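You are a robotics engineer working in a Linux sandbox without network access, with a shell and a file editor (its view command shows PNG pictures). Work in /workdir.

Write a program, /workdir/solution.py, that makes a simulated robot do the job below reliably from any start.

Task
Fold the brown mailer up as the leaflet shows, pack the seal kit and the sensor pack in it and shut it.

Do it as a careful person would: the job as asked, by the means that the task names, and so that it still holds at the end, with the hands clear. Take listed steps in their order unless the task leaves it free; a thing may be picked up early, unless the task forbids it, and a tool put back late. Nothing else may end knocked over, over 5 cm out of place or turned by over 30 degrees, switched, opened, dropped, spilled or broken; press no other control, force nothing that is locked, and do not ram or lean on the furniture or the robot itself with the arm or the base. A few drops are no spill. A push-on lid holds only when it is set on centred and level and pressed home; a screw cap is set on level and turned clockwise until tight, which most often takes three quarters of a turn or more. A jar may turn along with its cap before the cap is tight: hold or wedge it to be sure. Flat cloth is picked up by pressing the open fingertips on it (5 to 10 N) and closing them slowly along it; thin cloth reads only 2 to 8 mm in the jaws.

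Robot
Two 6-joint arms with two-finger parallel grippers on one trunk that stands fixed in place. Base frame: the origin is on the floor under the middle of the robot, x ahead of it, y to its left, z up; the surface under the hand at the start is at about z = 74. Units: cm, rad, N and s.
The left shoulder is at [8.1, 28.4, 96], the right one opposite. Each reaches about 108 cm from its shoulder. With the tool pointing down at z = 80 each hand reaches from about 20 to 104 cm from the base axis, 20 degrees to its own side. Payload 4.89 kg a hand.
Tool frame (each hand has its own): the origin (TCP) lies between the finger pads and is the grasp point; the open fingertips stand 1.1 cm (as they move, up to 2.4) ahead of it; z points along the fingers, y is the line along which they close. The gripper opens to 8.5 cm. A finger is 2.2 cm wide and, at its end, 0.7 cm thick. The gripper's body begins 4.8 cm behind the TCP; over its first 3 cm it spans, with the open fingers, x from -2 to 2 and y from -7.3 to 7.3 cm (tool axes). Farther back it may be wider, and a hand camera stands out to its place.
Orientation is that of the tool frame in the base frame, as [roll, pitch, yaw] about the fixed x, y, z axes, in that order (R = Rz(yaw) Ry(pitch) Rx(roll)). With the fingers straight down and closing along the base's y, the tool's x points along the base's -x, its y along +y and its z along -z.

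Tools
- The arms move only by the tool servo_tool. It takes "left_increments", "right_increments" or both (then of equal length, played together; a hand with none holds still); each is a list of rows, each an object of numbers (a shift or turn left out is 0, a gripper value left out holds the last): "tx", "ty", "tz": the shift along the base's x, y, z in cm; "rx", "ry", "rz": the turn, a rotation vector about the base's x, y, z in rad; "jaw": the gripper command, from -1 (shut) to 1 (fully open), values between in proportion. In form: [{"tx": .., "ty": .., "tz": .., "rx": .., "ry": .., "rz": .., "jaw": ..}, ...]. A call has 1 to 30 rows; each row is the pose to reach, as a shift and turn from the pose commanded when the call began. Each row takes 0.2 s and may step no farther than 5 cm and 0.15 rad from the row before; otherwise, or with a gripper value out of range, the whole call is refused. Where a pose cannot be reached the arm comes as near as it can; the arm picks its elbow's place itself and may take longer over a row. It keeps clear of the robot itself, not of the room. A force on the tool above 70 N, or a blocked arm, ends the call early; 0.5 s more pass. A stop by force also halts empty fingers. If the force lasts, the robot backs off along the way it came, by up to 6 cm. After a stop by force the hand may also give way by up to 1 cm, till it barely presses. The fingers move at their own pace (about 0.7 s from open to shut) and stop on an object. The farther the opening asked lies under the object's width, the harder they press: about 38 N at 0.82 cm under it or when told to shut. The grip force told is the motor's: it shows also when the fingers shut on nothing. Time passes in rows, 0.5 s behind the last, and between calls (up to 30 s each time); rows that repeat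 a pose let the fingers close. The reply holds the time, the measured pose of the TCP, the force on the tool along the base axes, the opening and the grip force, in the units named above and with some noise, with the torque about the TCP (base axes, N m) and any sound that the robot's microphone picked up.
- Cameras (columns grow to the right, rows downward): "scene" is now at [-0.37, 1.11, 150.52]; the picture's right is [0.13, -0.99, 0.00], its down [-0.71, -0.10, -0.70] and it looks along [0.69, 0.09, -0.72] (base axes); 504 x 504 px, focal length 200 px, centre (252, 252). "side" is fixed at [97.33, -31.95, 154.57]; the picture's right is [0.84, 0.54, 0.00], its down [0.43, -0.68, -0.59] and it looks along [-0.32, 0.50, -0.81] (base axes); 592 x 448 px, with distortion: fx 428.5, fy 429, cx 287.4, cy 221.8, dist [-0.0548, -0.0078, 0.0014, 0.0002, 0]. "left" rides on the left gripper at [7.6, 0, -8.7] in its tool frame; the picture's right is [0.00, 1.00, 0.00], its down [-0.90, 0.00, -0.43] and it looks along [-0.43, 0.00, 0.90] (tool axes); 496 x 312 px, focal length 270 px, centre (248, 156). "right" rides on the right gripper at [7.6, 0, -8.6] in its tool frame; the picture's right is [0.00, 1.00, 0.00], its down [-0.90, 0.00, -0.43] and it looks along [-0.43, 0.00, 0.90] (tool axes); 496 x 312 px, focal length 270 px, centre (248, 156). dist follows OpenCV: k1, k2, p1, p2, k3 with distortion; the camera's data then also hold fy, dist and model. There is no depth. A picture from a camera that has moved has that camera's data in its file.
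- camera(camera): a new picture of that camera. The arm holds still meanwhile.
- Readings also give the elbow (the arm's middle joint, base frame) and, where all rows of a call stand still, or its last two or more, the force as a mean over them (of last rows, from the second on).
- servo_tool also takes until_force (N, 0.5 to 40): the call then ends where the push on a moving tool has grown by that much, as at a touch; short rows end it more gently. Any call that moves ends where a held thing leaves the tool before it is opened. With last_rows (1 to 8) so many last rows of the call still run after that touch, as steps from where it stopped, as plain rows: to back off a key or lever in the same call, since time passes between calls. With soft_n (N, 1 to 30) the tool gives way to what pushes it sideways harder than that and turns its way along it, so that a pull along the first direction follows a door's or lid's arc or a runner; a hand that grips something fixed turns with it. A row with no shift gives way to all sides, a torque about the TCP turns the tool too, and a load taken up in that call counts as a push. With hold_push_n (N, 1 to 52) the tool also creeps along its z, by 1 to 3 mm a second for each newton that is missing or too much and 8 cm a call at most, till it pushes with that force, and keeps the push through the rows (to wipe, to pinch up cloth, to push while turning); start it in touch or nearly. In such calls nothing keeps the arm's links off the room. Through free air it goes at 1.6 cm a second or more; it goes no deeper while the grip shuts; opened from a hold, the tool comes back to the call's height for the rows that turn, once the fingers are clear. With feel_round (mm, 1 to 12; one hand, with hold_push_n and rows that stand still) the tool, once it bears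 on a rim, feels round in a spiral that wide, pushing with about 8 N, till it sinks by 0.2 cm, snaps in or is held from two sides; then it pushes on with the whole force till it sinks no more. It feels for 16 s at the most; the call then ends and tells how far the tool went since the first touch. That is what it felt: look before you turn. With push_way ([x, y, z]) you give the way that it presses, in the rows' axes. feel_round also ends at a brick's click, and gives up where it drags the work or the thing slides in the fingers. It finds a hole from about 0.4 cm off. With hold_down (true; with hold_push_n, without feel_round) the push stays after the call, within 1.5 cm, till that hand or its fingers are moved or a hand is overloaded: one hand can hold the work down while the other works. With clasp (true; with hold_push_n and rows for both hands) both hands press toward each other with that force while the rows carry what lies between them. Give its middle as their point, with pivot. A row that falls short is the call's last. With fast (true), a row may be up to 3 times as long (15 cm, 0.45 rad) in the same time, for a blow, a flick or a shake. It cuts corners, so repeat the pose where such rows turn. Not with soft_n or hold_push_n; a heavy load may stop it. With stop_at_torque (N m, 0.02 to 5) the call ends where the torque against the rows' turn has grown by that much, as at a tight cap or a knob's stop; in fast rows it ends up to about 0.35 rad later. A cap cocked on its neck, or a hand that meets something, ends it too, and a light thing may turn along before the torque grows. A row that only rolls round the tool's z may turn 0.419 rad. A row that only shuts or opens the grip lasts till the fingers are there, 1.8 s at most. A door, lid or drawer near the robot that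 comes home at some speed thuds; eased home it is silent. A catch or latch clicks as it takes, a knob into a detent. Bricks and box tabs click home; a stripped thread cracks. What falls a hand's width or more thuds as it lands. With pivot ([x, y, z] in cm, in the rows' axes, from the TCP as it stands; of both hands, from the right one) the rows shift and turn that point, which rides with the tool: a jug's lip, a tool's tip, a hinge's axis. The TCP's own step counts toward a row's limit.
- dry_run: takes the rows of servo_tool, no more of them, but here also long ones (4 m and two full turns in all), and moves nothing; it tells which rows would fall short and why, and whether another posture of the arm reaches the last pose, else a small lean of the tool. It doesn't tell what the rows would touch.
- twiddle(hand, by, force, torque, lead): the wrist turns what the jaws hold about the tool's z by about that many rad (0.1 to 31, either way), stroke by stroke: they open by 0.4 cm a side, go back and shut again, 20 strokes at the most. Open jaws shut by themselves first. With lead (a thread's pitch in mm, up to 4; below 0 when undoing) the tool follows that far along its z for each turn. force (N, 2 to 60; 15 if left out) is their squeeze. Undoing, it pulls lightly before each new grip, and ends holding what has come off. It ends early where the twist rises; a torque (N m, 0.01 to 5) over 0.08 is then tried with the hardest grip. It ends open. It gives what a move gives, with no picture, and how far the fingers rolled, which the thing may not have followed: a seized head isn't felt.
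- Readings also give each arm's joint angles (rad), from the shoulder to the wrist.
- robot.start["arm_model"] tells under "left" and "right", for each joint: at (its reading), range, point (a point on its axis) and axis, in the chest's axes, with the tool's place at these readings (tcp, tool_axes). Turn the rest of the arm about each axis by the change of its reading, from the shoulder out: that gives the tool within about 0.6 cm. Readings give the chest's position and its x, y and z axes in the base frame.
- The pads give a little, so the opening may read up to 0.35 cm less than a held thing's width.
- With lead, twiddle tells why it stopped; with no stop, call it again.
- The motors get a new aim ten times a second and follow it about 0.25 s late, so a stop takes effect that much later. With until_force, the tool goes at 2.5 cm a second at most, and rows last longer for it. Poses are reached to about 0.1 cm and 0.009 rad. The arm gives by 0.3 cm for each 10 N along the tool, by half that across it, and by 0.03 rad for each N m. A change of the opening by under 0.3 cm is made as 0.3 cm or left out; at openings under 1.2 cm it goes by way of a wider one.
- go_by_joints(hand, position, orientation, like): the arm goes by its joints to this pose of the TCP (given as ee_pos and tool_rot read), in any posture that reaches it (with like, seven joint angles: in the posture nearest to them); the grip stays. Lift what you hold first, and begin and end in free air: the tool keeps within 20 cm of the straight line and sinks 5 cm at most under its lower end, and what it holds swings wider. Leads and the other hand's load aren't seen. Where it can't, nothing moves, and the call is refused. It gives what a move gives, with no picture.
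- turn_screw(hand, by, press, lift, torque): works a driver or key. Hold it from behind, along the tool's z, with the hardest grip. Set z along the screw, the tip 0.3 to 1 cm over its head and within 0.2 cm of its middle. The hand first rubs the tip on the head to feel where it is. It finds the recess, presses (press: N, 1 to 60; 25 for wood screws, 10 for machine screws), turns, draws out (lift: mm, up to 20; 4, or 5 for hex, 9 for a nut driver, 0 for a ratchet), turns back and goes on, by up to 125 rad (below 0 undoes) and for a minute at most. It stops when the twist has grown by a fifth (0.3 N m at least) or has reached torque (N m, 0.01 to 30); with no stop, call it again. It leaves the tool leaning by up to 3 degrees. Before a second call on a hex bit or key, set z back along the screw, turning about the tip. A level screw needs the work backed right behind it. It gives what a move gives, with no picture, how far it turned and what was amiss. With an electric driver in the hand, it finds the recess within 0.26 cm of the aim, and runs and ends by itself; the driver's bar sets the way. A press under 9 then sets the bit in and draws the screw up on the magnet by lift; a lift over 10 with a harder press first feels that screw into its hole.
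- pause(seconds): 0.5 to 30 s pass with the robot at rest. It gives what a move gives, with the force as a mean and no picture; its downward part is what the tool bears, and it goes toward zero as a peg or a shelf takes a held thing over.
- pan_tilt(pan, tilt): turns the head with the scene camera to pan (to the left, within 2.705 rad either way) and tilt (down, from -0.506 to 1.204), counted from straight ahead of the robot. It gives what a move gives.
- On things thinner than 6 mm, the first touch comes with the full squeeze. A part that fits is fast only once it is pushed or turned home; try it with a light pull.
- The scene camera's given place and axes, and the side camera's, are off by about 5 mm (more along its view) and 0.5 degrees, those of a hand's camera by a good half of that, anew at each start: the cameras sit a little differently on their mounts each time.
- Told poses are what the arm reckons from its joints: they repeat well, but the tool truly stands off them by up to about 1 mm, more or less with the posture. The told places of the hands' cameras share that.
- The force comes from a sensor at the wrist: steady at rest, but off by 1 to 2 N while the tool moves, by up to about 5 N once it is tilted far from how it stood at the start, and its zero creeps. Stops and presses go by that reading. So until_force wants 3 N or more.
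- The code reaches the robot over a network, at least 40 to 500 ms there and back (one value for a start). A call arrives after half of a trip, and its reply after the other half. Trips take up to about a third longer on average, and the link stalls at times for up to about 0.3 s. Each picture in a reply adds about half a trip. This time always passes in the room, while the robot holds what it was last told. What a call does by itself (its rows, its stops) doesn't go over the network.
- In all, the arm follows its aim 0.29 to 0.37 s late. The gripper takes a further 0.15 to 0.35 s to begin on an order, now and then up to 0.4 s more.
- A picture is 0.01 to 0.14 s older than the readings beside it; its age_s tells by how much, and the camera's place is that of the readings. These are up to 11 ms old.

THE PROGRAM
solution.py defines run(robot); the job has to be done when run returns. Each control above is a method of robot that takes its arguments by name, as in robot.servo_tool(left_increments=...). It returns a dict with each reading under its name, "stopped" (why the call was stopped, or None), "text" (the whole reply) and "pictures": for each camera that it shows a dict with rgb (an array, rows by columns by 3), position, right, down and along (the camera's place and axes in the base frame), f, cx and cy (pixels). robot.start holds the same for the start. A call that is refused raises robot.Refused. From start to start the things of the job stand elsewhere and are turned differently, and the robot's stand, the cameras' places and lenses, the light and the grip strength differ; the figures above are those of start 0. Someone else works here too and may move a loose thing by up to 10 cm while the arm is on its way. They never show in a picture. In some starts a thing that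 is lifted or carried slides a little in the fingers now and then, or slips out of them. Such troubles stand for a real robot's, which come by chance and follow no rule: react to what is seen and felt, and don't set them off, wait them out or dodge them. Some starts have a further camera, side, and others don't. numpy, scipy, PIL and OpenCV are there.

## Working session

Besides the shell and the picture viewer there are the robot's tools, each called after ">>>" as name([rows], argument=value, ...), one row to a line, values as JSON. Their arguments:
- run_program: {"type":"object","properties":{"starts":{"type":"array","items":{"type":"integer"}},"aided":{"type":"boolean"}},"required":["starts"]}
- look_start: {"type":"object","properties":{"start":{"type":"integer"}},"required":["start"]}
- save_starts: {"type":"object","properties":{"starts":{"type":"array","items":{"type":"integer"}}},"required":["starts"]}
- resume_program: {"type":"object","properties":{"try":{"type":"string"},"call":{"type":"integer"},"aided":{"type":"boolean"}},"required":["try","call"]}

Start 0 reads:
clock: 0.0
left_ee_pos: [64.38, 37.23, 101.9]
left_tool_rot: [3.141, 0.002, -3.142]
left_contact_force: [0.0, 0.0, 0.0]
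left_wrist_torque: [0.0, 0.0, 0.0]
left_finger_gap: 8.51
left_gripper_force: 0.1
left_joint angles: [-0.15, 0.225, 0.0, 1.641, 1.868, 1.571, -0.15]
left_elbow: [15.51, 42.7, 137.41]
right_ee_pos: [54.2, -14.29, 102.2]
right_tool_rot: [-3.142, 0.0, -3.142]
right_contact_force: [0.0, 0.0, 0.0]
right_wrist_torque: [0.0, 0.0, 0.0]
right_finger_gap: 8.51
right_gripper_force: 0.0
right_joint angles: [0.279, 0.154, 0.0, 1.717, 1.871, 1.571, 0.279]
right_elbow: [12.1, -39.5, 138.01]
chest position: [0.01, -0.01, 96.0]
chest axes: [[1.0, -0.0002, 0.0], [0.0002, 1.0, 0.0], [0.0, 0.0, 1.0]]
head pan, tilt: [0.134, 0.801]
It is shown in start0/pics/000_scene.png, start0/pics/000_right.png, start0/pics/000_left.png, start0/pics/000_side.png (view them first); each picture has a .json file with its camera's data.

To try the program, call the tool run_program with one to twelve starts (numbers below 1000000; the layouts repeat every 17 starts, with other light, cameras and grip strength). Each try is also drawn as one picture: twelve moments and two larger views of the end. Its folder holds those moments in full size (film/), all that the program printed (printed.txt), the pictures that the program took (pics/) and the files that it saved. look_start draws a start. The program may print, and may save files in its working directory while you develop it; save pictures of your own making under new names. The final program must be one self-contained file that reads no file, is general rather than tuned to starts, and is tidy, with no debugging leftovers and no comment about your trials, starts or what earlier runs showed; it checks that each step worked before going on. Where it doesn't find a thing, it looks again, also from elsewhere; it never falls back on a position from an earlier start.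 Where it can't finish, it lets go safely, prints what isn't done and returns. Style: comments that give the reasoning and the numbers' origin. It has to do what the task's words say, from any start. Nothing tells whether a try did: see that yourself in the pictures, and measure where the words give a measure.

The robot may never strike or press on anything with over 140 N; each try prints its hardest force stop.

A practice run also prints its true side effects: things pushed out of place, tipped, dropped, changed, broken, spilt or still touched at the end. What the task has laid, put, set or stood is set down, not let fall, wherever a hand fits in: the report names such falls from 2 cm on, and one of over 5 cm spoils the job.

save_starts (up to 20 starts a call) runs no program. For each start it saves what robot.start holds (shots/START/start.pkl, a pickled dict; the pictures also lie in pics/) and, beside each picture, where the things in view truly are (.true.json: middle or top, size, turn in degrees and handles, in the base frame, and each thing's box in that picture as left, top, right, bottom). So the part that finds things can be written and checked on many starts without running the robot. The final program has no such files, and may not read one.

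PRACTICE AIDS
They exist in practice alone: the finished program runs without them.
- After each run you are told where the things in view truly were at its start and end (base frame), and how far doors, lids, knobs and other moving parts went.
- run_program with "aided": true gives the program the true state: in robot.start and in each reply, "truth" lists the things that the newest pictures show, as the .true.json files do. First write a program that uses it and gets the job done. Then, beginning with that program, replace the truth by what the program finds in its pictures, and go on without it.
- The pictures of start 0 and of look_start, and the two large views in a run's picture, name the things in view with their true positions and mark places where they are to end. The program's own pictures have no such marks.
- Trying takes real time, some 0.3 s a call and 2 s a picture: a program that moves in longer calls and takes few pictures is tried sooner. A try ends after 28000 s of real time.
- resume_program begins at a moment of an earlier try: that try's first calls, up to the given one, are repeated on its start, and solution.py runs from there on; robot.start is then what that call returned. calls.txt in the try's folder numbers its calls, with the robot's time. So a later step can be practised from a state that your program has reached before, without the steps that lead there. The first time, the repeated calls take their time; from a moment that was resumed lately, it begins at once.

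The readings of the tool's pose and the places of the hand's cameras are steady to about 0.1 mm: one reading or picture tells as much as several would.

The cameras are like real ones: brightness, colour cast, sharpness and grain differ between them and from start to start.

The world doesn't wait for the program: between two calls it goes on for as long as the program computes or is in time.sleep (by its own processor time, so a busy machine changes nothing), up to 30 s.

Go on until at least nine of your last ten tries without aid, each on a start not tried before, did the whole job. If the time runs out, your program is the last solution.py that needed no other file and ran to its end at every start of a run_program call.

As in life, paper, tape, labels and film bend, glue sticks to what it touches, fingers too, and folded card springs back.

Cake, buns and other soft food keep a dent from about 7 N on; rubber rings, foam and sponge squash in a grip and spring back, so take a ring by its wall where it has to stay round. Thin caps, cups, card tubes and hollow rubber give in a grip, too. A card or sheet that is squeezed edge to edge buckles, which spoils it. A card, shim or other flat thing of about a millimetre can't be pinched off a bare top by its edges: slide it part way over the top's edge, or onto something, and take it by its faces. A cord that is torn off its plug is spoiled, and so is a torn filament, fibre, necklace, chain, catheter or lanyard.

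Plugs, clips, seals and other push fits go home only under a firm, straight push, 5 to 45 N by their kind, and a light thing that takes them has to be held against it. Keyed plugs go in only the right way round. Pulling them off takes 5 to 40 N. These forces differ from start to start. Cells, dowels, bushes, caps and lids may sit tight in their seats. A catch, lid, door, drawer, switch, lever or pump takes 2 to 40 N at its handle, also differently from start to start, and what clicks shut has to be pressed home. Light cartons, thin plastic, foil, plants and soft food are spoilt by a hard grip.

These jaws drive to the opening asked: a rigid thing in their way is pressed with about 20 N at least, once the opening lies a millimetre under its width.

```bash
cd /workdir; ls -laR . | head -50; cat start0/pics/*.json; nproc; free -g
```

```text
.:
total 16
drwxr-xr-x  4 agent agent 4096 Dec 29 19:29 .
drwxr-xr-x 22 root  root  4096 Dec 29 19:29 ..
drwxr-xr-x  2 agent agent 4096 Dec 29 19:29 pics
drwxr-xr-x  3 agent agent 4096 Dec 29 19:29 start0

./pics:
total 8
drwxr-xr-x 2 agent agent 4096 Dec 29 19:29 .
drwxr-xr-x 4 agent agent 4096 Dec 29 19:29 ..

./start0:
total 12
drwxr-xr-x 3 agent agent 4096 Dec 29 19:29 .
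drwxr-xr-x 4 agent agent 4096 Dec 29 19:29 ..
drwxr-xr-x 2 agent agent 4096 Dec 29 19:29 pics

./start0/pics:
total 1356
drwxr-xr-x 2 agent agent   4096 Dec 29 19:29 .
drwxr-xr-x 3 agent agent   4096 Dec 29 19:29 ..
-rw-r--r-- 1 agent agent    190 Jan  1  1970 000_left.json
-rw-r--r-- 1 agent agent 238131 Jan  1  1970 000_left.png
-rw-r--r-- 1 agent agent    190 Jan  1  1970 000_right.json
-rw-r--r-- 1 agent agent 213742 Jan  1  1970 000_right.png
-rw-r--r-- 1 agent agent    194 Jan  1  1970 000_scene.json
-rw-r--r-- 1 agent agent 461868 Jan  1  1970 000_scene.png
-rw-r--r-- 1 agent agent    272 Jan  1  1970 000_side.json
-rw-r--r-- 1 agent agent 442354 Jan  1  1970 000_side.png
{"position": [56.81, 37.16, 110.65], "right": [0.0007, 1.0, 0.0029], "down": [0.902, -0.002, 0.4318], "along": [0.4318, 0.0023, -0.902], "f": 269.5, "cx": 248.0, "cy": 156.0, "age_s": 0.047}{"position": [46.56, -14.36, 110.85], "right": [0.0001, 1.0, 0.0025], "down": [0.9028, -0.0011, 0.43], "along": [0.43, 0.0022, -0.9028], "f": 269.5, "cx": 248.0, "cy": 156.0, "age_s": 0.019}{"position": [-0.37, 1.11, 150.52], "right": [0.1334, -0.9911, 0.0], "down": [-0.7117, -0.0958, -0.696], "along": [0.6897, 0.0928, -0.7181], "f": 199.9, "cx": 252.0, "cy": 252.0, "age_s": 0.016}{"position": [97.33, -31.95, 154.57], "right": [0.842, 0.5394, 0.0], "down": [0.4343, -0.678, -0.593], "along": [-0.3199, 0.4993, -0.8052], "f": 428.5, "cx": 287.4, "cy": 221.8, "fy": 429.0, "dist": [-0.0548, -0.0078, 0.0014, 0.0002, 0], "model": "radial", "age_s": 0.062}2
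               total        used        free      shared  buff/cache   available
Mem:               3           0           3           0           0           3
Swap:              0           0           0
```

View /workdir/start0/pics/000_scene.png

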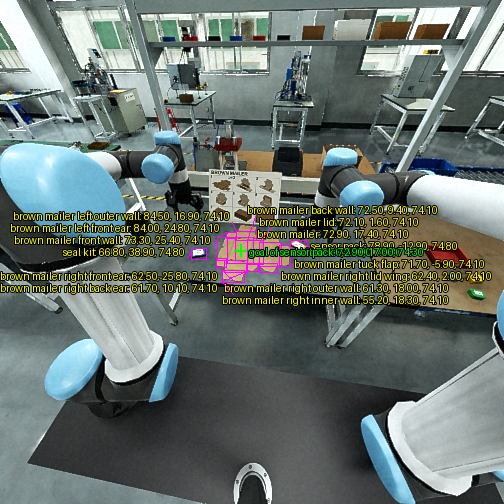

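View /workdir/start0/pics/000_right.png

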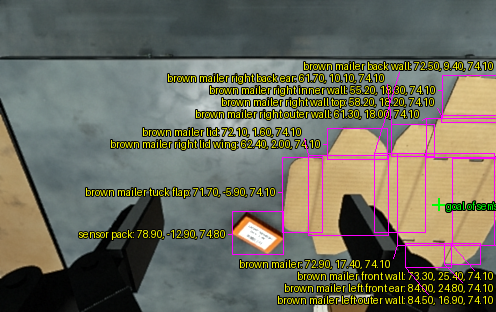

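View /workdir/start0/pics/000_left.png

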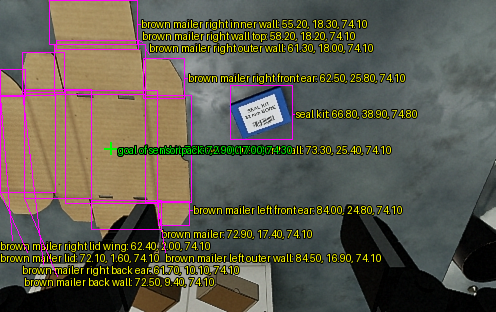

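View /workdir/start0/pics/000_side.png

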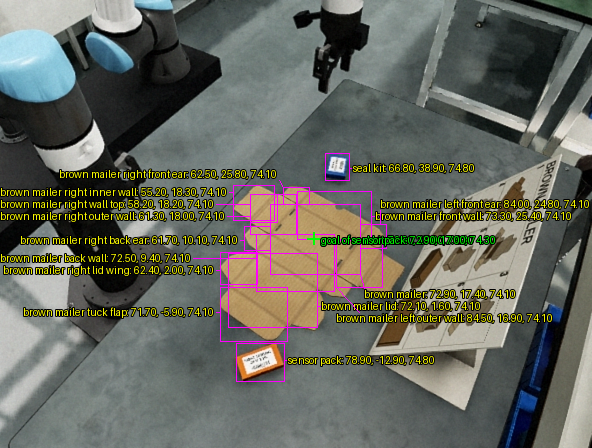

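>>> save_starts(starts=[0,1,2,3,4,5,6,7,8,9,10,11,12,13,14,15,16])

```text
shots/0: start.pkl, pics/000_scene.true.json, pics/000_right.true.json, pics/000_left.true.json, pics/000_side.true.json
shots/1: start.pkl, pics/000_scene.true.json, pics/000_right.true.json, pics/000_left.true.json, pics/000_side.true.json
shots/2: start.pkl, pics/000_scene.true.json, pics/000_right.true.json, pics/000_left.true.json, pics/000_side.true.json
shots/3: start.pkl, pics/000_scene.true.json, pics/000_right.true.json, pics/000_left.true.json, pics/000_side.true.json
shots/4: start.pkl, pics/000_scene.true.json, pics/000_right.true.json, pics/000_left.true.json, pics/000_side.true.json
shots/5: start.pkl, pics/000_scene.true.json, pics/000_right.true.json, pics/000_left.true.json, pics/000_side.true.json
shots/6: start.pkl, pics/000_scene.true.json, pics/000_right.true.json, pics/000_left.true.json, pics/000_side.true.json
shots/7: start.pkl, pics/000_scene.true.json, pics/000_right.true.json, pics/000_left.true.json, pics/000_side.true.json
shots/8: start.pkl, pics/000_scene.true.json, pics/000_right.true.json, pics/000_left.true.json, pics/000_side.true.json
shots/9: start.pkl, pics/000_scene.true.json, pics/000_right.true.json, pics/000_left.true.json, pics/000_side.true.json
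shots/10: start.pkl, pics/000_scene.true.json, pics/000_right.true.json, pics/000_left.true.json, pics/000_side.true.json
shots/11: start.pkl, pics/000_scene.true.json, pics/000_right.true.json, pics/000_left.true.json, pics/000_side.true.json
shots/12: start.pkl, pics/000_scene.true.json, pics/000_right.true.json, pics/000_left.true.json, pics/000_side.true.json
shots/13: start.pkl, pics/000_scene.true.json, pics/000_right.true.json, pics/000_left.true.json, pics/000_side.true.json
shots/14: start.pkl, pics/000_scene.true.json, pics/000_right.true.json, pics/000_left.true.json, pics/000_side.true.json
shots/15: start.pkl, pics/000_scene.true.json, pics/000_right.true.json, pics/000_left.true.json, pics/000_side.true.json
shots/16: start.pkl, pics/000_scene.true.json, pics/000_right.true.json, pics/000_left.true.json, pics/000_side.true.json
```

```bash
cd /workdir; ls shots/0 shots/0/pics; cat shots/0/pics/000_side.true.json; python3 -c "
import pickle
s=pickle.load(open('shots/0/start.pkl','rb'))
for k,v in s.items():
    if k=='pictures':
        for c,p in v.items(): print(c,{a:(b if a!='rgb' else b.shape) for a,b in p.items()})
    else: print(k,':',v)
"; python3 -V; pip list 2>/dev/null
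```

```text
shots/0:
pics
start.pkl

shots/0/pics:
000_left.json
000_left.png
000_left.true.json
000_right.json
000_right.png
000_right.true.json
000_scene.json
000_scene.png
000_scene.true.json
000_side.json
000_side.png
000_side.true.json
{"time_s": 0.0, "things": [{"name": "brown mailer", "centre": [72.9, 17.4, 74.1], "size": [17.6, 10.5, 0.3], "yaw": 177.0, "tilt": 0, "foot_top_z": [74.0, 74.3], "box": [270, 204, 360, 274]}, {"name": "seal kit", "centre": [66.8, 38.9, 74.8], "size": [7.2, 5.0, 1.6], "yaw": 111.0, "tilt": 0, "foot_top_z": [74.0, 75.6], "box": [325, 153, 349, 180]}, {"name": "brown mailer inside", "top": [72.9, 17.0, 74.3], "size": [13.2, 7.8], "yaw": 177.0}, {"name": "sensor pack", "centre": [78.9, -12.9, 74.8], "size": [8.0, 4.4, 1.6], "yaw": 53.0, "tilt": 0, "foot_top_z": [74.0, 75.6], "box": [236, 343, 284, 381]}, {"name": "brown mailer right front ear", "centre": [62.5, 25.8, 74.1], "handles": [[60.7, 25.5, 74.1]], "moves": "turns", "axis": [0.05, 1.0, 0.0], "pivot": [64.8, 25.9, 74.1], "now": -0.0, "shut_open": [90.0, 0.0], "box": [283, 187, 309, 204]}, {"name": "brown mailer front wall", "centre": [73.3, 25.4, 74.1], "moves": "turns", "axis": [1.0, -0.05, 0.0], "pivot": [73.1, 22.7, 74.1], "now": 0.0, "shut_open": [90.0, 0.0], "box": [297, 191, 371, 239]}, {"name": "brown mailer right lid wing", "centre": [62.4, 2.0, 74.1], "handles": [[60.6, 1.0, 74.1]], "moves": "turns", "axis": [0.05, 1.0, 0.0], "pivot": [64.4, 2.1, 74.1], "now": 0.0, "shut_open": [90.0, 0.0], "box": [220, 252, 257, 284]}, {"name": "brown mailer right outer wall", "centre": [61.3, 18.0, 74.1], "moves": "turns", "axis": [0.05, 1.0, 0.0], "pivot": [64.1, 17.9, 74.1], "now": -0.0, "shut_open": [90.0, 0.0], "box": [250, 194, 296, 234]}, {"name": "brown mailer tuck flap", "centre":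 [71.7, -5.9, 74.1], "handles": [[71.7, -7.5, 74.1]], "moves": "turns", "axis": [-1.0, 0.05, 0.0], "pivot": [71.9, -3.5, 74.1], "now": -0.0, "shut_open": [90.0, 0.0], "box": [220, 287, 287, 341]}, {"name": "brown mailer right wall top", "centre": [58.2, 18.2, 74.1], "moves": "turns", "axis": [0.05, 1.0, 0.0], "pivot": [58.6, 18.1, 74.1], "now": 0.0, "shut_open": [90.0, 0.0], "box": [250, 194, 277, 222]}, {"name": "brown mailer right inner wall", "centre": [55.2, 18.3, 74.1], "handles": [[53.3, 18.4, 74.1]], "moves": "turns", "axis": [0.05, 1.0, 0.0], "pivot": [57.9, 18.2, 74.1], "now": 0.0, "shut_open": [90.0, 0.0], "box": [233, 185, 274, 220]}, {"name": "brown mailer left front ear", "centre": [84.0, 24.8, 74.1], "handles": [[85.8, 24.3, 74.1]], "moves": "turns", "axis": [-0.05, -1.0, 0.0], "pivot": [81.8, 25.1, 74.1], "now": -0.0, "shut_open": [90.0, 0.0], "box": [360, 224, 386, 248]}, {"name": "brown mailer lid", "centre": [72.1, 1.6, 74.1], "moves": "turns", "axis": [-1.0, 0.05, 0.0], "pivot": [72.4, 6.7, 74.1], "now": -0.0, "shut_open": [90.0, 0.0], "box": [228, 253, 317, 327]}, {"name": "brown mailer right back ear", "centre": [61.7, 10.1, 74.1], "handles": [[60.0, 10.6, 74.1]], "moves": "turns", "axis": [0.05, 1.0, 0.0], "pivot": [64.0, 9.8, 74.1], "now": 0.0, "shut_open": [90.0, 0.0], "box": [244, 226, 270, 250]}, {"name": "brown mailer left outer wall", "centre": [84.5, 16.9, 74.1], "moves": "turns", "axis": [-0.05, -1.0, 0.0], "pivot": [81.7, 17.0, 74.1], "now": -0.0, "shut_open": [90.0, 0.0], "box": [336, 240, 382, 287]}, {"name": "brown mailer back wall", "centre": [72.5, 9.4, 74.1], "moves": "turns", "axis": [-1.0, 0.05, 0.0], "pivot": [72.6, 12.2, 74.1], "now": -0.0, "shut_open": [90.0, 0.0], "box": [256, 234, 334, 291]}]}stopped : None
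text : clock: 0.0
left_ee_pos: [64.38, 37.23, 101.9]
left_tool_rot: [3.141, 0.002, -3.142]
left_contact_force: [0.0, 0.0, 0.0]
left_wrist_torque: [0.0, 0.0, 0.0]
left_finger_gap: 8.51
left_gripper_force: 0.1
left_joint angles: [-0.15, 0.225, 0.0, 1.641, 1.868, 1.571, -0.15]
left_elbow: [15.51, 42.7, 137.41]
right_ee_pos: [54.2, -14.29, 102.2]
right_tool_rot: [-3.142, 0.0, -3.142]
right_contact_force: [0.0, 0.0, 0.0]
right_wrist_torque: [0.0, 0.0, 0.0]
right_finger_gap: 8.51
right_gripper_force: 0.0
right_joint angles: [0.279, 0.154, 0.0, 1.717, 1.871, 1.571, 0.279]
right_elbow: [12.1, -39.5, 138.01]
chest position: [0.01, -0.01, 96.0]
chest axes: [[1.0, -0.0002, 0.0], [0.0002, 1.0, 0.0], [0.0, 0.0, 1.0]]
head pan, tilt: [0.134, 0.801]
clock : 0.0
left_ee_pos : [64.38, 37.23, 101.9]
left_tool_rot : [3.141, 0.002, -3.142]
left_contact_force : [0.0, 0.0, 0.0]
left_wrist_torque : [0.0, 0.0, 0.0]
left_finger_gap : 8.51
left_gripper_force : 0.1
left_joint angles : [-0.15, 0.225, 0.0, 1.641, 1.868, 1.571, -0.15]
left_elbow : [15.51, 42.7, 137.41]
right_ee_pos : [54.2, -14.29, 102.2]
right_tool_rot : [-3.142, 0.0, -3.142]
right_contact_force : [0.0, 0.0, 0.0]
right_wrist_torque : [0.0, 0.0, 0.0]
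right_finger_gap : 8.51
right_gripper_force : 0.0
right_joint angles : [0.279, 0.154, 0.0, 1.717, 1.871, 1.571, 0.279]
right_elbow : [12.1, -39.5, 138.01]
chest position : [0.01, -0.01, 96.0]
chest axes : [[1.0, -0.0002, 0.0], [0.0002, 1.0, 0.0], [0.0, 0.0, 1.0]]
head pan, tilt : [0.134, 0.801]
scene {'position': array([ -0.37,   1.11, 150.52]), 'right': array([ 0.1334, -0.9911,  0.    ]), 'down': array([-0.7117, -0.0958, -0.696 ]), 'along': array([ 0.6897,  0.0928, -0.7181]), 'f': 199.9, 'cx': 252.0, 'cy': 252.0, 'age_s': 0.016, 'rgb': (504, 504, 3)}
right {'position': array([ 46.56, -14.36, 110.85]), 'right': array([1.0e-04, 1.0e+00, 2.5e-03]), 'down': array([ 0.9028, -0.0011,  0.43  ]), 'along': array([ 0.43  ,  0.0022, -0.9028]), 'f': 269.5, 'cx': 248.0, 'cy': 156.0, 'age_s': 0.019, 'rgb': (312, 496, 3)}
left {'position': array([ 56.81,  37.16, 110.65]), 'right': array([7.0e-04, 1.0e+00, 2.9e-03]), 'down': array([ 0.902 , -0.002 ,  0.4318]), 'along': array([ 0.4318,  0.0023, -0.902 ]), 'f': 269.5, 'cx': 248.0, 'cy': 156.0, 'age_s': 0.047, 'rgb': (312, 496, 3)}
side {'position': array([ 97.33, -31.95, 154.57]), 'right': array([0.842 , 0.5394, 0.    ]), 'down': array([ 0.4343, -0.678 , -0.593 ]), 'along': array([-0.3199,  0.4993, -0.8052]), 'f': 428.5, 'cx': 287.4, 'cy': 221.8, 'fy': 429.0, 'dist': array([-0.0548, -0.0078,  0.0014,  0.0002,  0.    ]), 'model': 'radial', 'age_s': 0.062, 'rgb': (448, 592, 3)}
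arm_model : {'left': {'at': [-0.14975, 0.22427, 0.0, 1.64078, 1.86715, 1.57115, -0.15027], 'range': [[-2.96706, 2.96706], [-1.65806, 1.95477], [0.0, 0.0], [0.03491, 2.86234], [-1.15192, 4.76475], [-2.96706, 2.96706], [-3.05433, 3.05433]], 'point': [[6.0, 42.0, 0.0], [8.06, 28.35, 0.0], [8.06, 28.35, 0.0], [15.45, 42.72, 41.43], [52.55, 48.31, 30.06], [54.44, 35.76, 30.06], [64.35, 37.25, 20.08]], 'axis': [[0.0, 0.0, -1.0], [-0.1491, 0.9888, 0.0], [0.0, 0.0, 0.0], [-0.1491, 0.9888, 0.0], [0.1491, -0.9888, 0.0], [0.9888, 0.1491, 0.002], [-0.002, -0.0006, 1.0]], 'slides': [False, False, False, False, False, False, False], 'tcp': [64.38, 37.26, 5.88], 'tool_axes': [[-1.0, 0.0005, -0.002], [0.0005, 1.0, 0.0006], [0.002, 0.0006, -1.0]]}, 'right': {'at': [0.27838, 0.15394, 0.0, 1.71758, 1.87152, 1.57045, 0.27855], 'range': [[-2.96706, 2.96706], [-1.65806, 1.95477], [0.0, 0.0], [0.03491, 2.86234], [-1.15192, 4.76475], [-2.96706, 2.96706], [-3.05433, 3.05433]], 'point': [[6.0, -42.0, 0.0], [2.21, -28.73, 0.0], [2.21, -28.73, 0.0], [12.07, -39.54, 42.0], [48.07, -29.25, 30.39], [44.58, -17.04, 30.39], [54.2, -14.29, 20.39]], 'axis': [[0.0, 0.0, 1.0], [-0.2748, 0.9615, 0.0], [0.0, 0.0, 0.0], [-0.2748, 0.9615, 0.0], [0.2748, -0.9615, 0.0], [-0.9615, -0.2748, -0.0001], [0.0, 0.0004, -1.0]], 'slides': [False, False, False, False, False, False, False], 'tcp': [54.2, -14.28, 6.19], 'tool_axes': [[-1.0, 0.0002, 0.0], [0.0002, 1.0, 0.0004], [0.0, 0.0004, -1.0]]}}
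Python 3.13.15
```

```bash
cd /workdir; python3 -c "
import pickle,json,glob,numpy as np
for i in range(17):
    s=pickle.load(open(f'shots/{i}/start.pkl','rb'))
    th={}
    for f in glob.glob(f'shots/{i}/pics/*.true.json'):
        for t in json.load(open(f))['things']: th[t['name']]=t
    print(i, s['left_ee_pos'], s['right_ee_pos'], s['chest position'], s['head pan, tilt'], list(s['pictures']), [round(s['pictures'][c]['f']) for c in s['pictures']])
    for n,t in th.items():
        if 'moves' not in t: print('    ',n,{k:v for k,v in t.items() if k not in('name','box')})
"; python3 -c "
import cv2,scipy,numpy,PIL;print(cv2.__version__,scipy.__version__,numpy.__version__,PIL.__version__)
try:
    import matplotlib;print('mpl')
except Exception as e: print(e)
try:
    import mujoco;print('mj')
except Exception as e: print(e)
"; which gcc g++ cc
```

```text
0 [64.38, 37.23, 101.9] [54.2, -14.29, 102.2] [0.01, -0.01, 96.0] [0.134, 0.801] ['scene', 'right', 'left', 'side'] [200, 270, 270, 428]
     brown mailer {'centre': [72.9, 17.4, 74.1], 'size': [17.6, 10.5, 0.3], 'yaw': 177.0, 'tilt': 0, 'foot_top_z': [74.0, 74.3]}
     seal kit {'centre': [66.8, 38.9, 74.8], 'size': [7.2, 5.0, 1.6], 'yaw': 111.0, 'tilt': 0, 'foot_top_z': [74.0, 75.6]}
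     brown mailer inside {'top': [72.9, 17.0, 74.3], 'size': [13.2, 7.8], 'yaw': 177.0}
     sensor pack {'centre': [78.9, -12.9, 74.8], 'size': [8.0, 4.4, 1.6], 'yaw': 53.0, 'tilt': 0, 'foot_top_z': [74.0, 75.6]}
1 [56.82, 31.04, 101.63] [66.37, -20.46, 103.84] [0.01, -0.0, 96.01] [0.063, 0.929] ['scene', 'right', 'left', 'side'] [233, 270, 270, 512]
     brown mailer {'centre': [62.0, 2.3, 74.1], 'size': [17.6, 10.5, 0.3], 'yaw': -156.0, 'tilt': 0, 'foot_top_z': [74.0, 74.3]}
     seal kit {'centre': [70.3, 38.4, 74.8], 'size': [7.2, 5.0, 1.6], 'yaw': 25.0, 'tilt': 0, 'foot_top_z': [74.0, 75.6]}
     brown mailer inside {'top': [62.1, 1.9, 74.3], 'size': [13.2, 7.8], 'yaw': -156.0}
     sensor pack {'centre': [59.4, -27.9, 74.8], 'size': [8.0, 4.4, 1.6], 'yaw': 119.0, 'tilt': 0, 'foot_top_z': [74.0, 75.6]}
2 [64.84, 25.87, 105.99] [54.22, -27.79, 103.21] [-0.0, 0.0, 95.99] [0.101, 0.766] ['scene', 'right', 'left', 'side'] [202, 270, 270, 582]
     brown mailer {'centre': [78.4, -1.3, 74.1], 'size': [17.6, 10.5, 0.3], 'yaw': -69.0, 'tilt': 0, 'foot_top_z': [74.0, 74.3]}
     seal kit {'centre': [81.7, 33.3, 74.8], 'size': [7.2, 5.0, 1.6], 'yaw': 139.0, 'tilt': 0, 'foot_top_z': [74.0, 75.6]}
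     brown mailer inside {'top': [78.8, -1.1, 74.3], 'size': [13.2, 7.8], 'yaw': -69.0}
     sensor pack {'centre': [77.5, -25.6, 74.8], 'size': [8.0, 4.4, 1.6], 'yaw': 5.0, 'tilt': 0, 'foot_top_z': [74.0, 75.6]}
3 [57.4, 30.25, 101.01] [51.07, -23.09, 100.49] [0.01, -0.0, 95.99] [0.054, 0.85] ['scene', 'right', 'left', 'side'] [238, 270, 270, 457]
     brown mailer {'centre': [62.1, -1.8, 74.1], 'size': [17.6, 10.5, 0.3], 'yaw': -99.0, 'tilt': 0, 'foot_top_z': [74.0, 74.3]}
     seal kit {'centre': [66.8, 29.9, 74.8], 'size': [7.2, 5.0, 1.6], 'yaw': -10.0, 'tilt': 0, 'foot_top_z': [74.0, 75.6]}
     brown mailer inside {'top': [62.5, -1.9, 74.3], 'size': [13.2, 7.8], 'yaw': -99.0}
     sensor pack {'centre': [63.5, -27.0, 74.8], 'size': [8.0, 4.4, 1.6], 'yaw': -110.0, 'tilt': 0, 'foot_top_z': [74.0, 75.6]}
4 [56.54, 24.46, 97.5] [51.78, -21.52, 107.49] [0.01, -0.02, 96.01] [-0.056, 0.97] ['scene', 'right', 'left', 'side'] [248, 270, 270, 516]
     brown mailer {'centre': [67.7, 4.4, 74.1], 'size': [17.6, 10.5, 0.3], 'yaw': -135.0, 'tilt': 0, 'foot_top_z': [74.0, 74.3]}
     seal kit {'centre': [61.0, 32.6, 74.8], 'size': [7.2, 5.0, 1.6], 'yaw': 32.0, 'tilt': 0, 'foot_top_z': [74.0, 75.6]}
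     brown mailer inside {'top': [67.9, 4.1, 74.3], 'size': [13.2, 7.8], 'yaw': -135.0}
     sensor pack {'centre': [64.8, -36.9, 74.8], 'size': [8.0, 4.4, 1.6], 'yaw': -2.0, 'tilt': 0, 'foot_top_z': [74.0, 75.6]}
5 [59.09, 33.43, 103.23] [52.9, -18.33, 100.81] [-0.0, 0.01, 96.0] [0.101, 0.597] ['scene', 'right', 'left', 'side'] [243, 270, 270, 582]
     brown mailer {'centre': [83.6, 2.9, 74.1], 'size': [17.6, 10.5, 0.3], 'yaw': 55.0, 'tilt': 0, 'foot_top_z': [74.0, 74.3]}
     seal kit {'centre': [67.7, 37.4, 74.8], 'size': [7.2, 5.0, 1.6], 'yaw': -110.0, 'tilt': 0, 'foot_top_z': [74.0, 75.6]}
     brown mailer inside {'top': [83.3, 3.1, 74.3], 'size': [13.2, 7.8], 'yaw': 55.0}
     sensor pack {'centre': [75.0, -28.9, 74.8], 'size': [8.0, 4.4, 1.6], 'yaw': -80.0, 'tilt': 0, 'foot_top_z': [74.0, 75.6]}
6 [60.51, 13.72, 100.51] [56.33, -33.3, 102.38] [-0.0, 0.0, 96.0] [-0.068, 0.787] ['scene', 'right', 'left', 'side'] [224, 270, 270, 582]
     brown mailer {'centre': [76.7, -12.5, 74.1], 'size': [17.6, 10.5, 0.3], 'yaw': -59.0, 'tilt': 0, 'foot_top_z': [74.0, 74.3]}
     seal kit {'centre': [76.0, 22.2, 74.8], 'size': [7.2, 5.0, 1.6], 'yaw': -5.0, 'tilt': 0, 'foot_top_z': [74.0, 75.6]}
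     brown mailer inside {'top': [77.1, -12.3, 74.3], 'size': [13.2, 7.8], 'yaw': -59.0}
     sensor pack {'centre': [87.9, -48.4, 74.8], 'size': [8.0, 4.4, 1.6], 'yaw': -30.0, 'tilt': 0, 'foot_top_z': [74.0, 75.6]}
7 [66.89, 27.98, 103.28] [63.33, -31.95, 99.77] [-0.0, -0.0, 96.02] [0.115, 0.833] ['scene', 'right', 'left', 'side'] [195, 270, 270, 442]
     brown mailer {'centre': [67.2, -2.6, 74.1], 'size': [17.6, 10.5, 0.3], 'yaw': -28.0, 'tilt': 0, 'foot_top_z': [74.0, 74.3]}
     seal kit {'centre': [75.2, 31.1, 74.8], 'size': [7.2, 5.0, 1.6], 'yaw': -91.0, 'tilt': 0, 'foot_top_z': [74.0, 75.6]}
     brown mailer inside {'top': [67.4, -2.3, 74.3], 'size': [13.2, 7.8], 'yaw': -28.0}
     sensor pack {'centre': [64.9, -17.6, 74.8], 'size': [8.0, 4.4, 1.6], 'yaw': -39.0, 'tilt': 0, 'foot_top_z': [74.0, 75.6]}
8 [64.05, 26.56, 104.26] [60.91, -25.15, 105.56] [-0.01, -0.0, 95.99] [0.075, 0.627] ['scene', 'right', 'left', 'side'] [243, 270, 270, 425]
     brown mailer {'centre': [73.3, -7.2, 74.1], 'size': [17.6, 10.5, 0.3], 'yaw': -73.0, 'tilt': 0, 'foot_top_z': [74.0, 74.3]}
     seal kit {'centre': [71.9, 19.6, 74.8], 'size': [7.2, 5.0, 1.6], 'yaw': 139.0, 'tilt': 0, 'foot_top_z': [74.0, 75.6]}
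     brown mailer inside {'top': [73.7, -7.1, 74.3], 'size': [13.2, 7.8], 'yaw': -73.0}
     sensor pack {'centre': [88.6, -26.4, 74.8], 'size': [8.0, 4.4, 1.6], 'yaw': -168.0, 'tilt': 0, 'foot_top_z': [74.0, 75.6]}
9 [64.67, 29.88, 106.11] [65.7, -21.31, 107.29] [0.02, -0.01, 96.01] [0.176, 0.761] ['scene', 'right', 'left', 'side'] [213, 270, 270, 497]
     brown mailer {'centre': [74.2, 10.0, 74.1], 'size': [17.6, 10.5, 0.3], 'yaw': -160.0, 'tilt': 0, 'foot_top_z': [74.0, 74.3]}
     seal kit {'centre': [72.3, 35.1, 74.8], 'size': [7.2, 5.0, 1.6], 'yaw': 110.0, 'tilt': 0, 'foot_top_z': [74.0, 75.6]}
     brown mailer inside {'top': [74.4, 9.7, 74.3], 'size': [13.2, 7.8], 'yaw': -160.0}
     sensor pack {'centre': [71.2, -20.1, 74.8], 'size': [8.0, 4.4, 1.6], 'yaw': 92.0, 'tilt': 0, 'foot_top_z': [74.0, 75.6]}
10 [55.2, 28.37, 107.68] [65.24, -26.69, 97.5] [0.01, 0.01, 96.02] [-0.091, 0.941] ['scene', 'right', 'left', 'side'] [225, 270, 270, 532]
     brown mailer {'centre': [73.0, 8.9, 74.1], 'size': [17.6, 10.5, 0.3], 'yaw': -155.0, 'tilt': 0, 'foot_top_z': [74.0, 74.3]}
     seal kit {'centre': [67.1, 32.0, 74.8], 'size': [7.2, 5.0, 1.6], 'yaw': -27.0, 'tilt': 0, 'foot_top_z': [74.0, 75.6]}
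     brown mailer inside {'top': [73.2, 8.6, 74.3], 'size': [13.2, 7.8], 'yaw': -155.0}
     sensor pack {'centre': [79.7, -33.4, 74.8], 'size': [8.0, 4.4, 1.6], 'yaw': -66.0, 'tilt': 0, 'foot_top_z': [74.0, 75.6]}
11 [58.09, 28.36, 98.63] [62.77, -28.69, 106.82] [-0.01, 0.0, 95.99] [0.056, 0.731] ['scene', 'right', 'left', 'side'] [254, 270, 270, 458]
     brown mailer {'centre': [72.1, 0.1, 74.1], 'size': [17.6, 10.5, 0.3], 'yaw': 46.0, 'tilt': 0, 'foot_top_z': [74.0, 74.3]}
     seal kit {'centre': [63.2, 36.2, 74.8], 'size': [7.2, 5.0, 1.6], 'yaw': -123.0, 'tilt': 0, 'foot_top_z': [74.0, 75.6]}
     brown mailer inside {'top': [71.9, 0.4, 74.3], 'size': [13.2, 7.8], 'yaw': 46.0}
     sensor pack {'centre': [72.6, -24.4, 74.8], 'size': [8.0, 4.4, 1.6], 'yaw': -141.0, 'tilt': 0, 'foot_top_z': [74.0, 75.6]}
12 [67.53, 40.85, 97.93] [41.92, -59.14, 113.55] [-0.0, 0.01, 95.99] [0.014, 0.841] ['scene', 'right', 'left', 'side'] [199, 270, 270, 582]
     brown mailer {'centre': [59.0, 4.7, 74.1], 'size': [17.6, 10.5, 0.3], 'yaw': -50.0, 'tilt': 0, 'foot_top_z': [74.0, 74.3]}
     seal kit {'centre': [64.6, 34.1, 74.8], 'size': [7.2, 5.0, 1.6], 'yaw': -155.0, 'tilt': 0, 'foot_top_z': [74.0, 75.6]}
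     brown mailer inside {'top': [59.3, 4.9, 74.3], 'size': [13.2, 7.8], 'yaw': -50.0}
     sensor pack {'centre': [82.1, -28.5, 74.8], 'size': [8.0, 4.4, 1.6], 'yaw': -145.0, 'tilt': 0, 'foot_top_z': [74.0, 75.6]}
13 [61.04, 41.44, 101.86] [65.69, -22.83, 104.49] [0.0, -0.01, 96.01] [0.278, 0.7] ['scene', 'right', 'left', 'side'] [261, 270, 270, 582]
     brown mailer {'centre': [67.8, 6.5, 74.1], 'size': [17.6, 10.5, 0.3], 'yaw': 12.0, 'tilt': 0, 'foot_top_z': [74.0, 74.3]}
     seal kit {'centre': [57.2, 45.6, 74.8], 'size': [7.2, 5.0, 1.6], 'yaw': -43.0, 'tilt': 0, 'foot_top_z': [74.0, 75.6]}
     brown mailer inside {'top': [67.7, 6.9, 74.3], 'size': [13.2, 7.8], 'yaw': 12.0}
     sensor pack {'centre': [64.9, -14.2, 74.8], 'size': [8.0, 4.4, 1.6], 'yaw': 34.0, 'tilt': 0, 'foot_top_z': [74.0, 75.6]}
14 [62.69, 34.86, 98.35] [53.78, -15.81, 99.69] [0.02, 0.01, 96.0] [0.035, 0.789] ['scene', 'right', 'left', 'side'] [203, 270, 270, 582]
     brown mailer {'centre': [75.0, 8.7, 74.1], 'size': [17.6, 10.5, 0.3], 'yaw': 17.0, 'tilt': 0, 'foot_top_z': [74.0, 74.3]}
     seal kit {'centre': [56.0, 31.1, 74.8], 'size': [7.2, 5.0, 1.6], 'yaw': -80.0, 'tilt': 0, 'foot_top_z': [74.0, 75.6]}
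     brown mailer inside {'top': [74.8, 9.1, 74.3], 'size': [13.2, 7.8], 'yaw': 17.0}
     sensor pack {'centre': [60.1, -17.8, 74.8], 'size': [8.0, 4.4, 1.6], 'yaw': -168.0, 'tilt': 0, 'foot_top_z': [74.0, 75.6]}
15 [58.66, 18.54, 107.82] [65.75, -24.48, 98.67] [0.01, 0.02, 96.0] [-0.044, 0.857] ['scene', 'right', 'left', 'side'] [215, 270, 270, 582]
     brown mailer {'centre': [69.4, -3.9, 74.1], 'size': [17.6, 10.5, 0.3], 'yaw': -100.0, 'tilt': 0, 'foot_top_z': [74.0, 74.3]}
     seal kit {'centre': [59.7, 21.6, 74.8], 'size': [7.2, 5.0, 1.6], 'yaw': -148.0, 'tilt': 0, 'foot_top_z': [74.0, 75.6]}
     brown mailer inside {'top': [69.8, -4.0, 74.3], 'size': [13.2, 7.8], 'yaw': -100.0}
     sensor pack {'centre': [73.8, -27.1, 74.8], 'size': [8.0, 4.4, 1.6], 'yaw': -168.0, 'tilt': 0, 'foot_top_z': [74.0, 75.6]}
16 [57.43, 27.77, 98.89] [54.41, -13.53, 104.82] [-0.01, -0.01, 95.99] [0.15, 0.946] ['scene', 'right', 'left', 'side'] [248, 270, 270, 486]
     brown mailer {'centre': [70.3, 10.4, 74.1], 'size': [17.6, 10.5, 0.3], 'yaw': -108.0, 'tilt': 0, 'foot_top_z': [74.0, 74.3]}
     seal kit {'centre': [78.6, 37.4, 74.8], 'size': [7.2, 5.0, 1.6], 'yaw': 168.0, 'tilt': 0, 'foot_top_z': [74.0, 75.6]}
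     brown mailer inside {'top': [70.7, 10.3, 74.3], 'size': [13.2, 7.8], 'yaw': -108.0}
     sensor pack {'centre': [78.4, -23.5, 74.8], 'size': [8.0, 4.4, 1.6], 'yaw': 130.0, 'tilt': 0, 'foot_top_z': [74.0, 75.6]}
4.12.0 1.16.1 2.3.5 12.3.0
No module named 'matplotlib'
mjwhich: no gcc in (/usr/local/sbin:/usr/local/bin:/usr/sbin:/usr/bin:/sbin:/bin)
which: no g++ in (/usr/local/sbin:/usr/local/bin:/usr/sbin:/usr/bin:/sbin:/bin)
which: no cc in (/usr/local/sbin:/usr/local/bin:/usr/sbin:/usr/bin:/sbin:/bin)
```

```bash
cd /workdir; mkdir -p my; python3 -c "
import pickle,cv2,numpy as np
ims=[]
for i in range(17):
    s=pickle.load(open(f'shots/{i}/start.pkl','rb'))
    im=s['pictures']['scene']['rgb'][140:340,130:370]
    im=cv2.resize(im,None,fx=1.6,fy=1.6,interpolation=cv2.INTER_CUBIC)
    im=np.ascontiguousarray(im); cv2.putText(im,str(i),(5,25),0,0.8,(255,0,0),2)
    ims.append(im)
while len(ims)%5: ims.append(0*ims[0])
M=np.vstack([np.hstack(ims[i:i+5]) for i in range(0,len(ims),5)])
cv2.imwrite('my/scenes.png',M[:,:,::-1])
"
```

```text
(no output)
```

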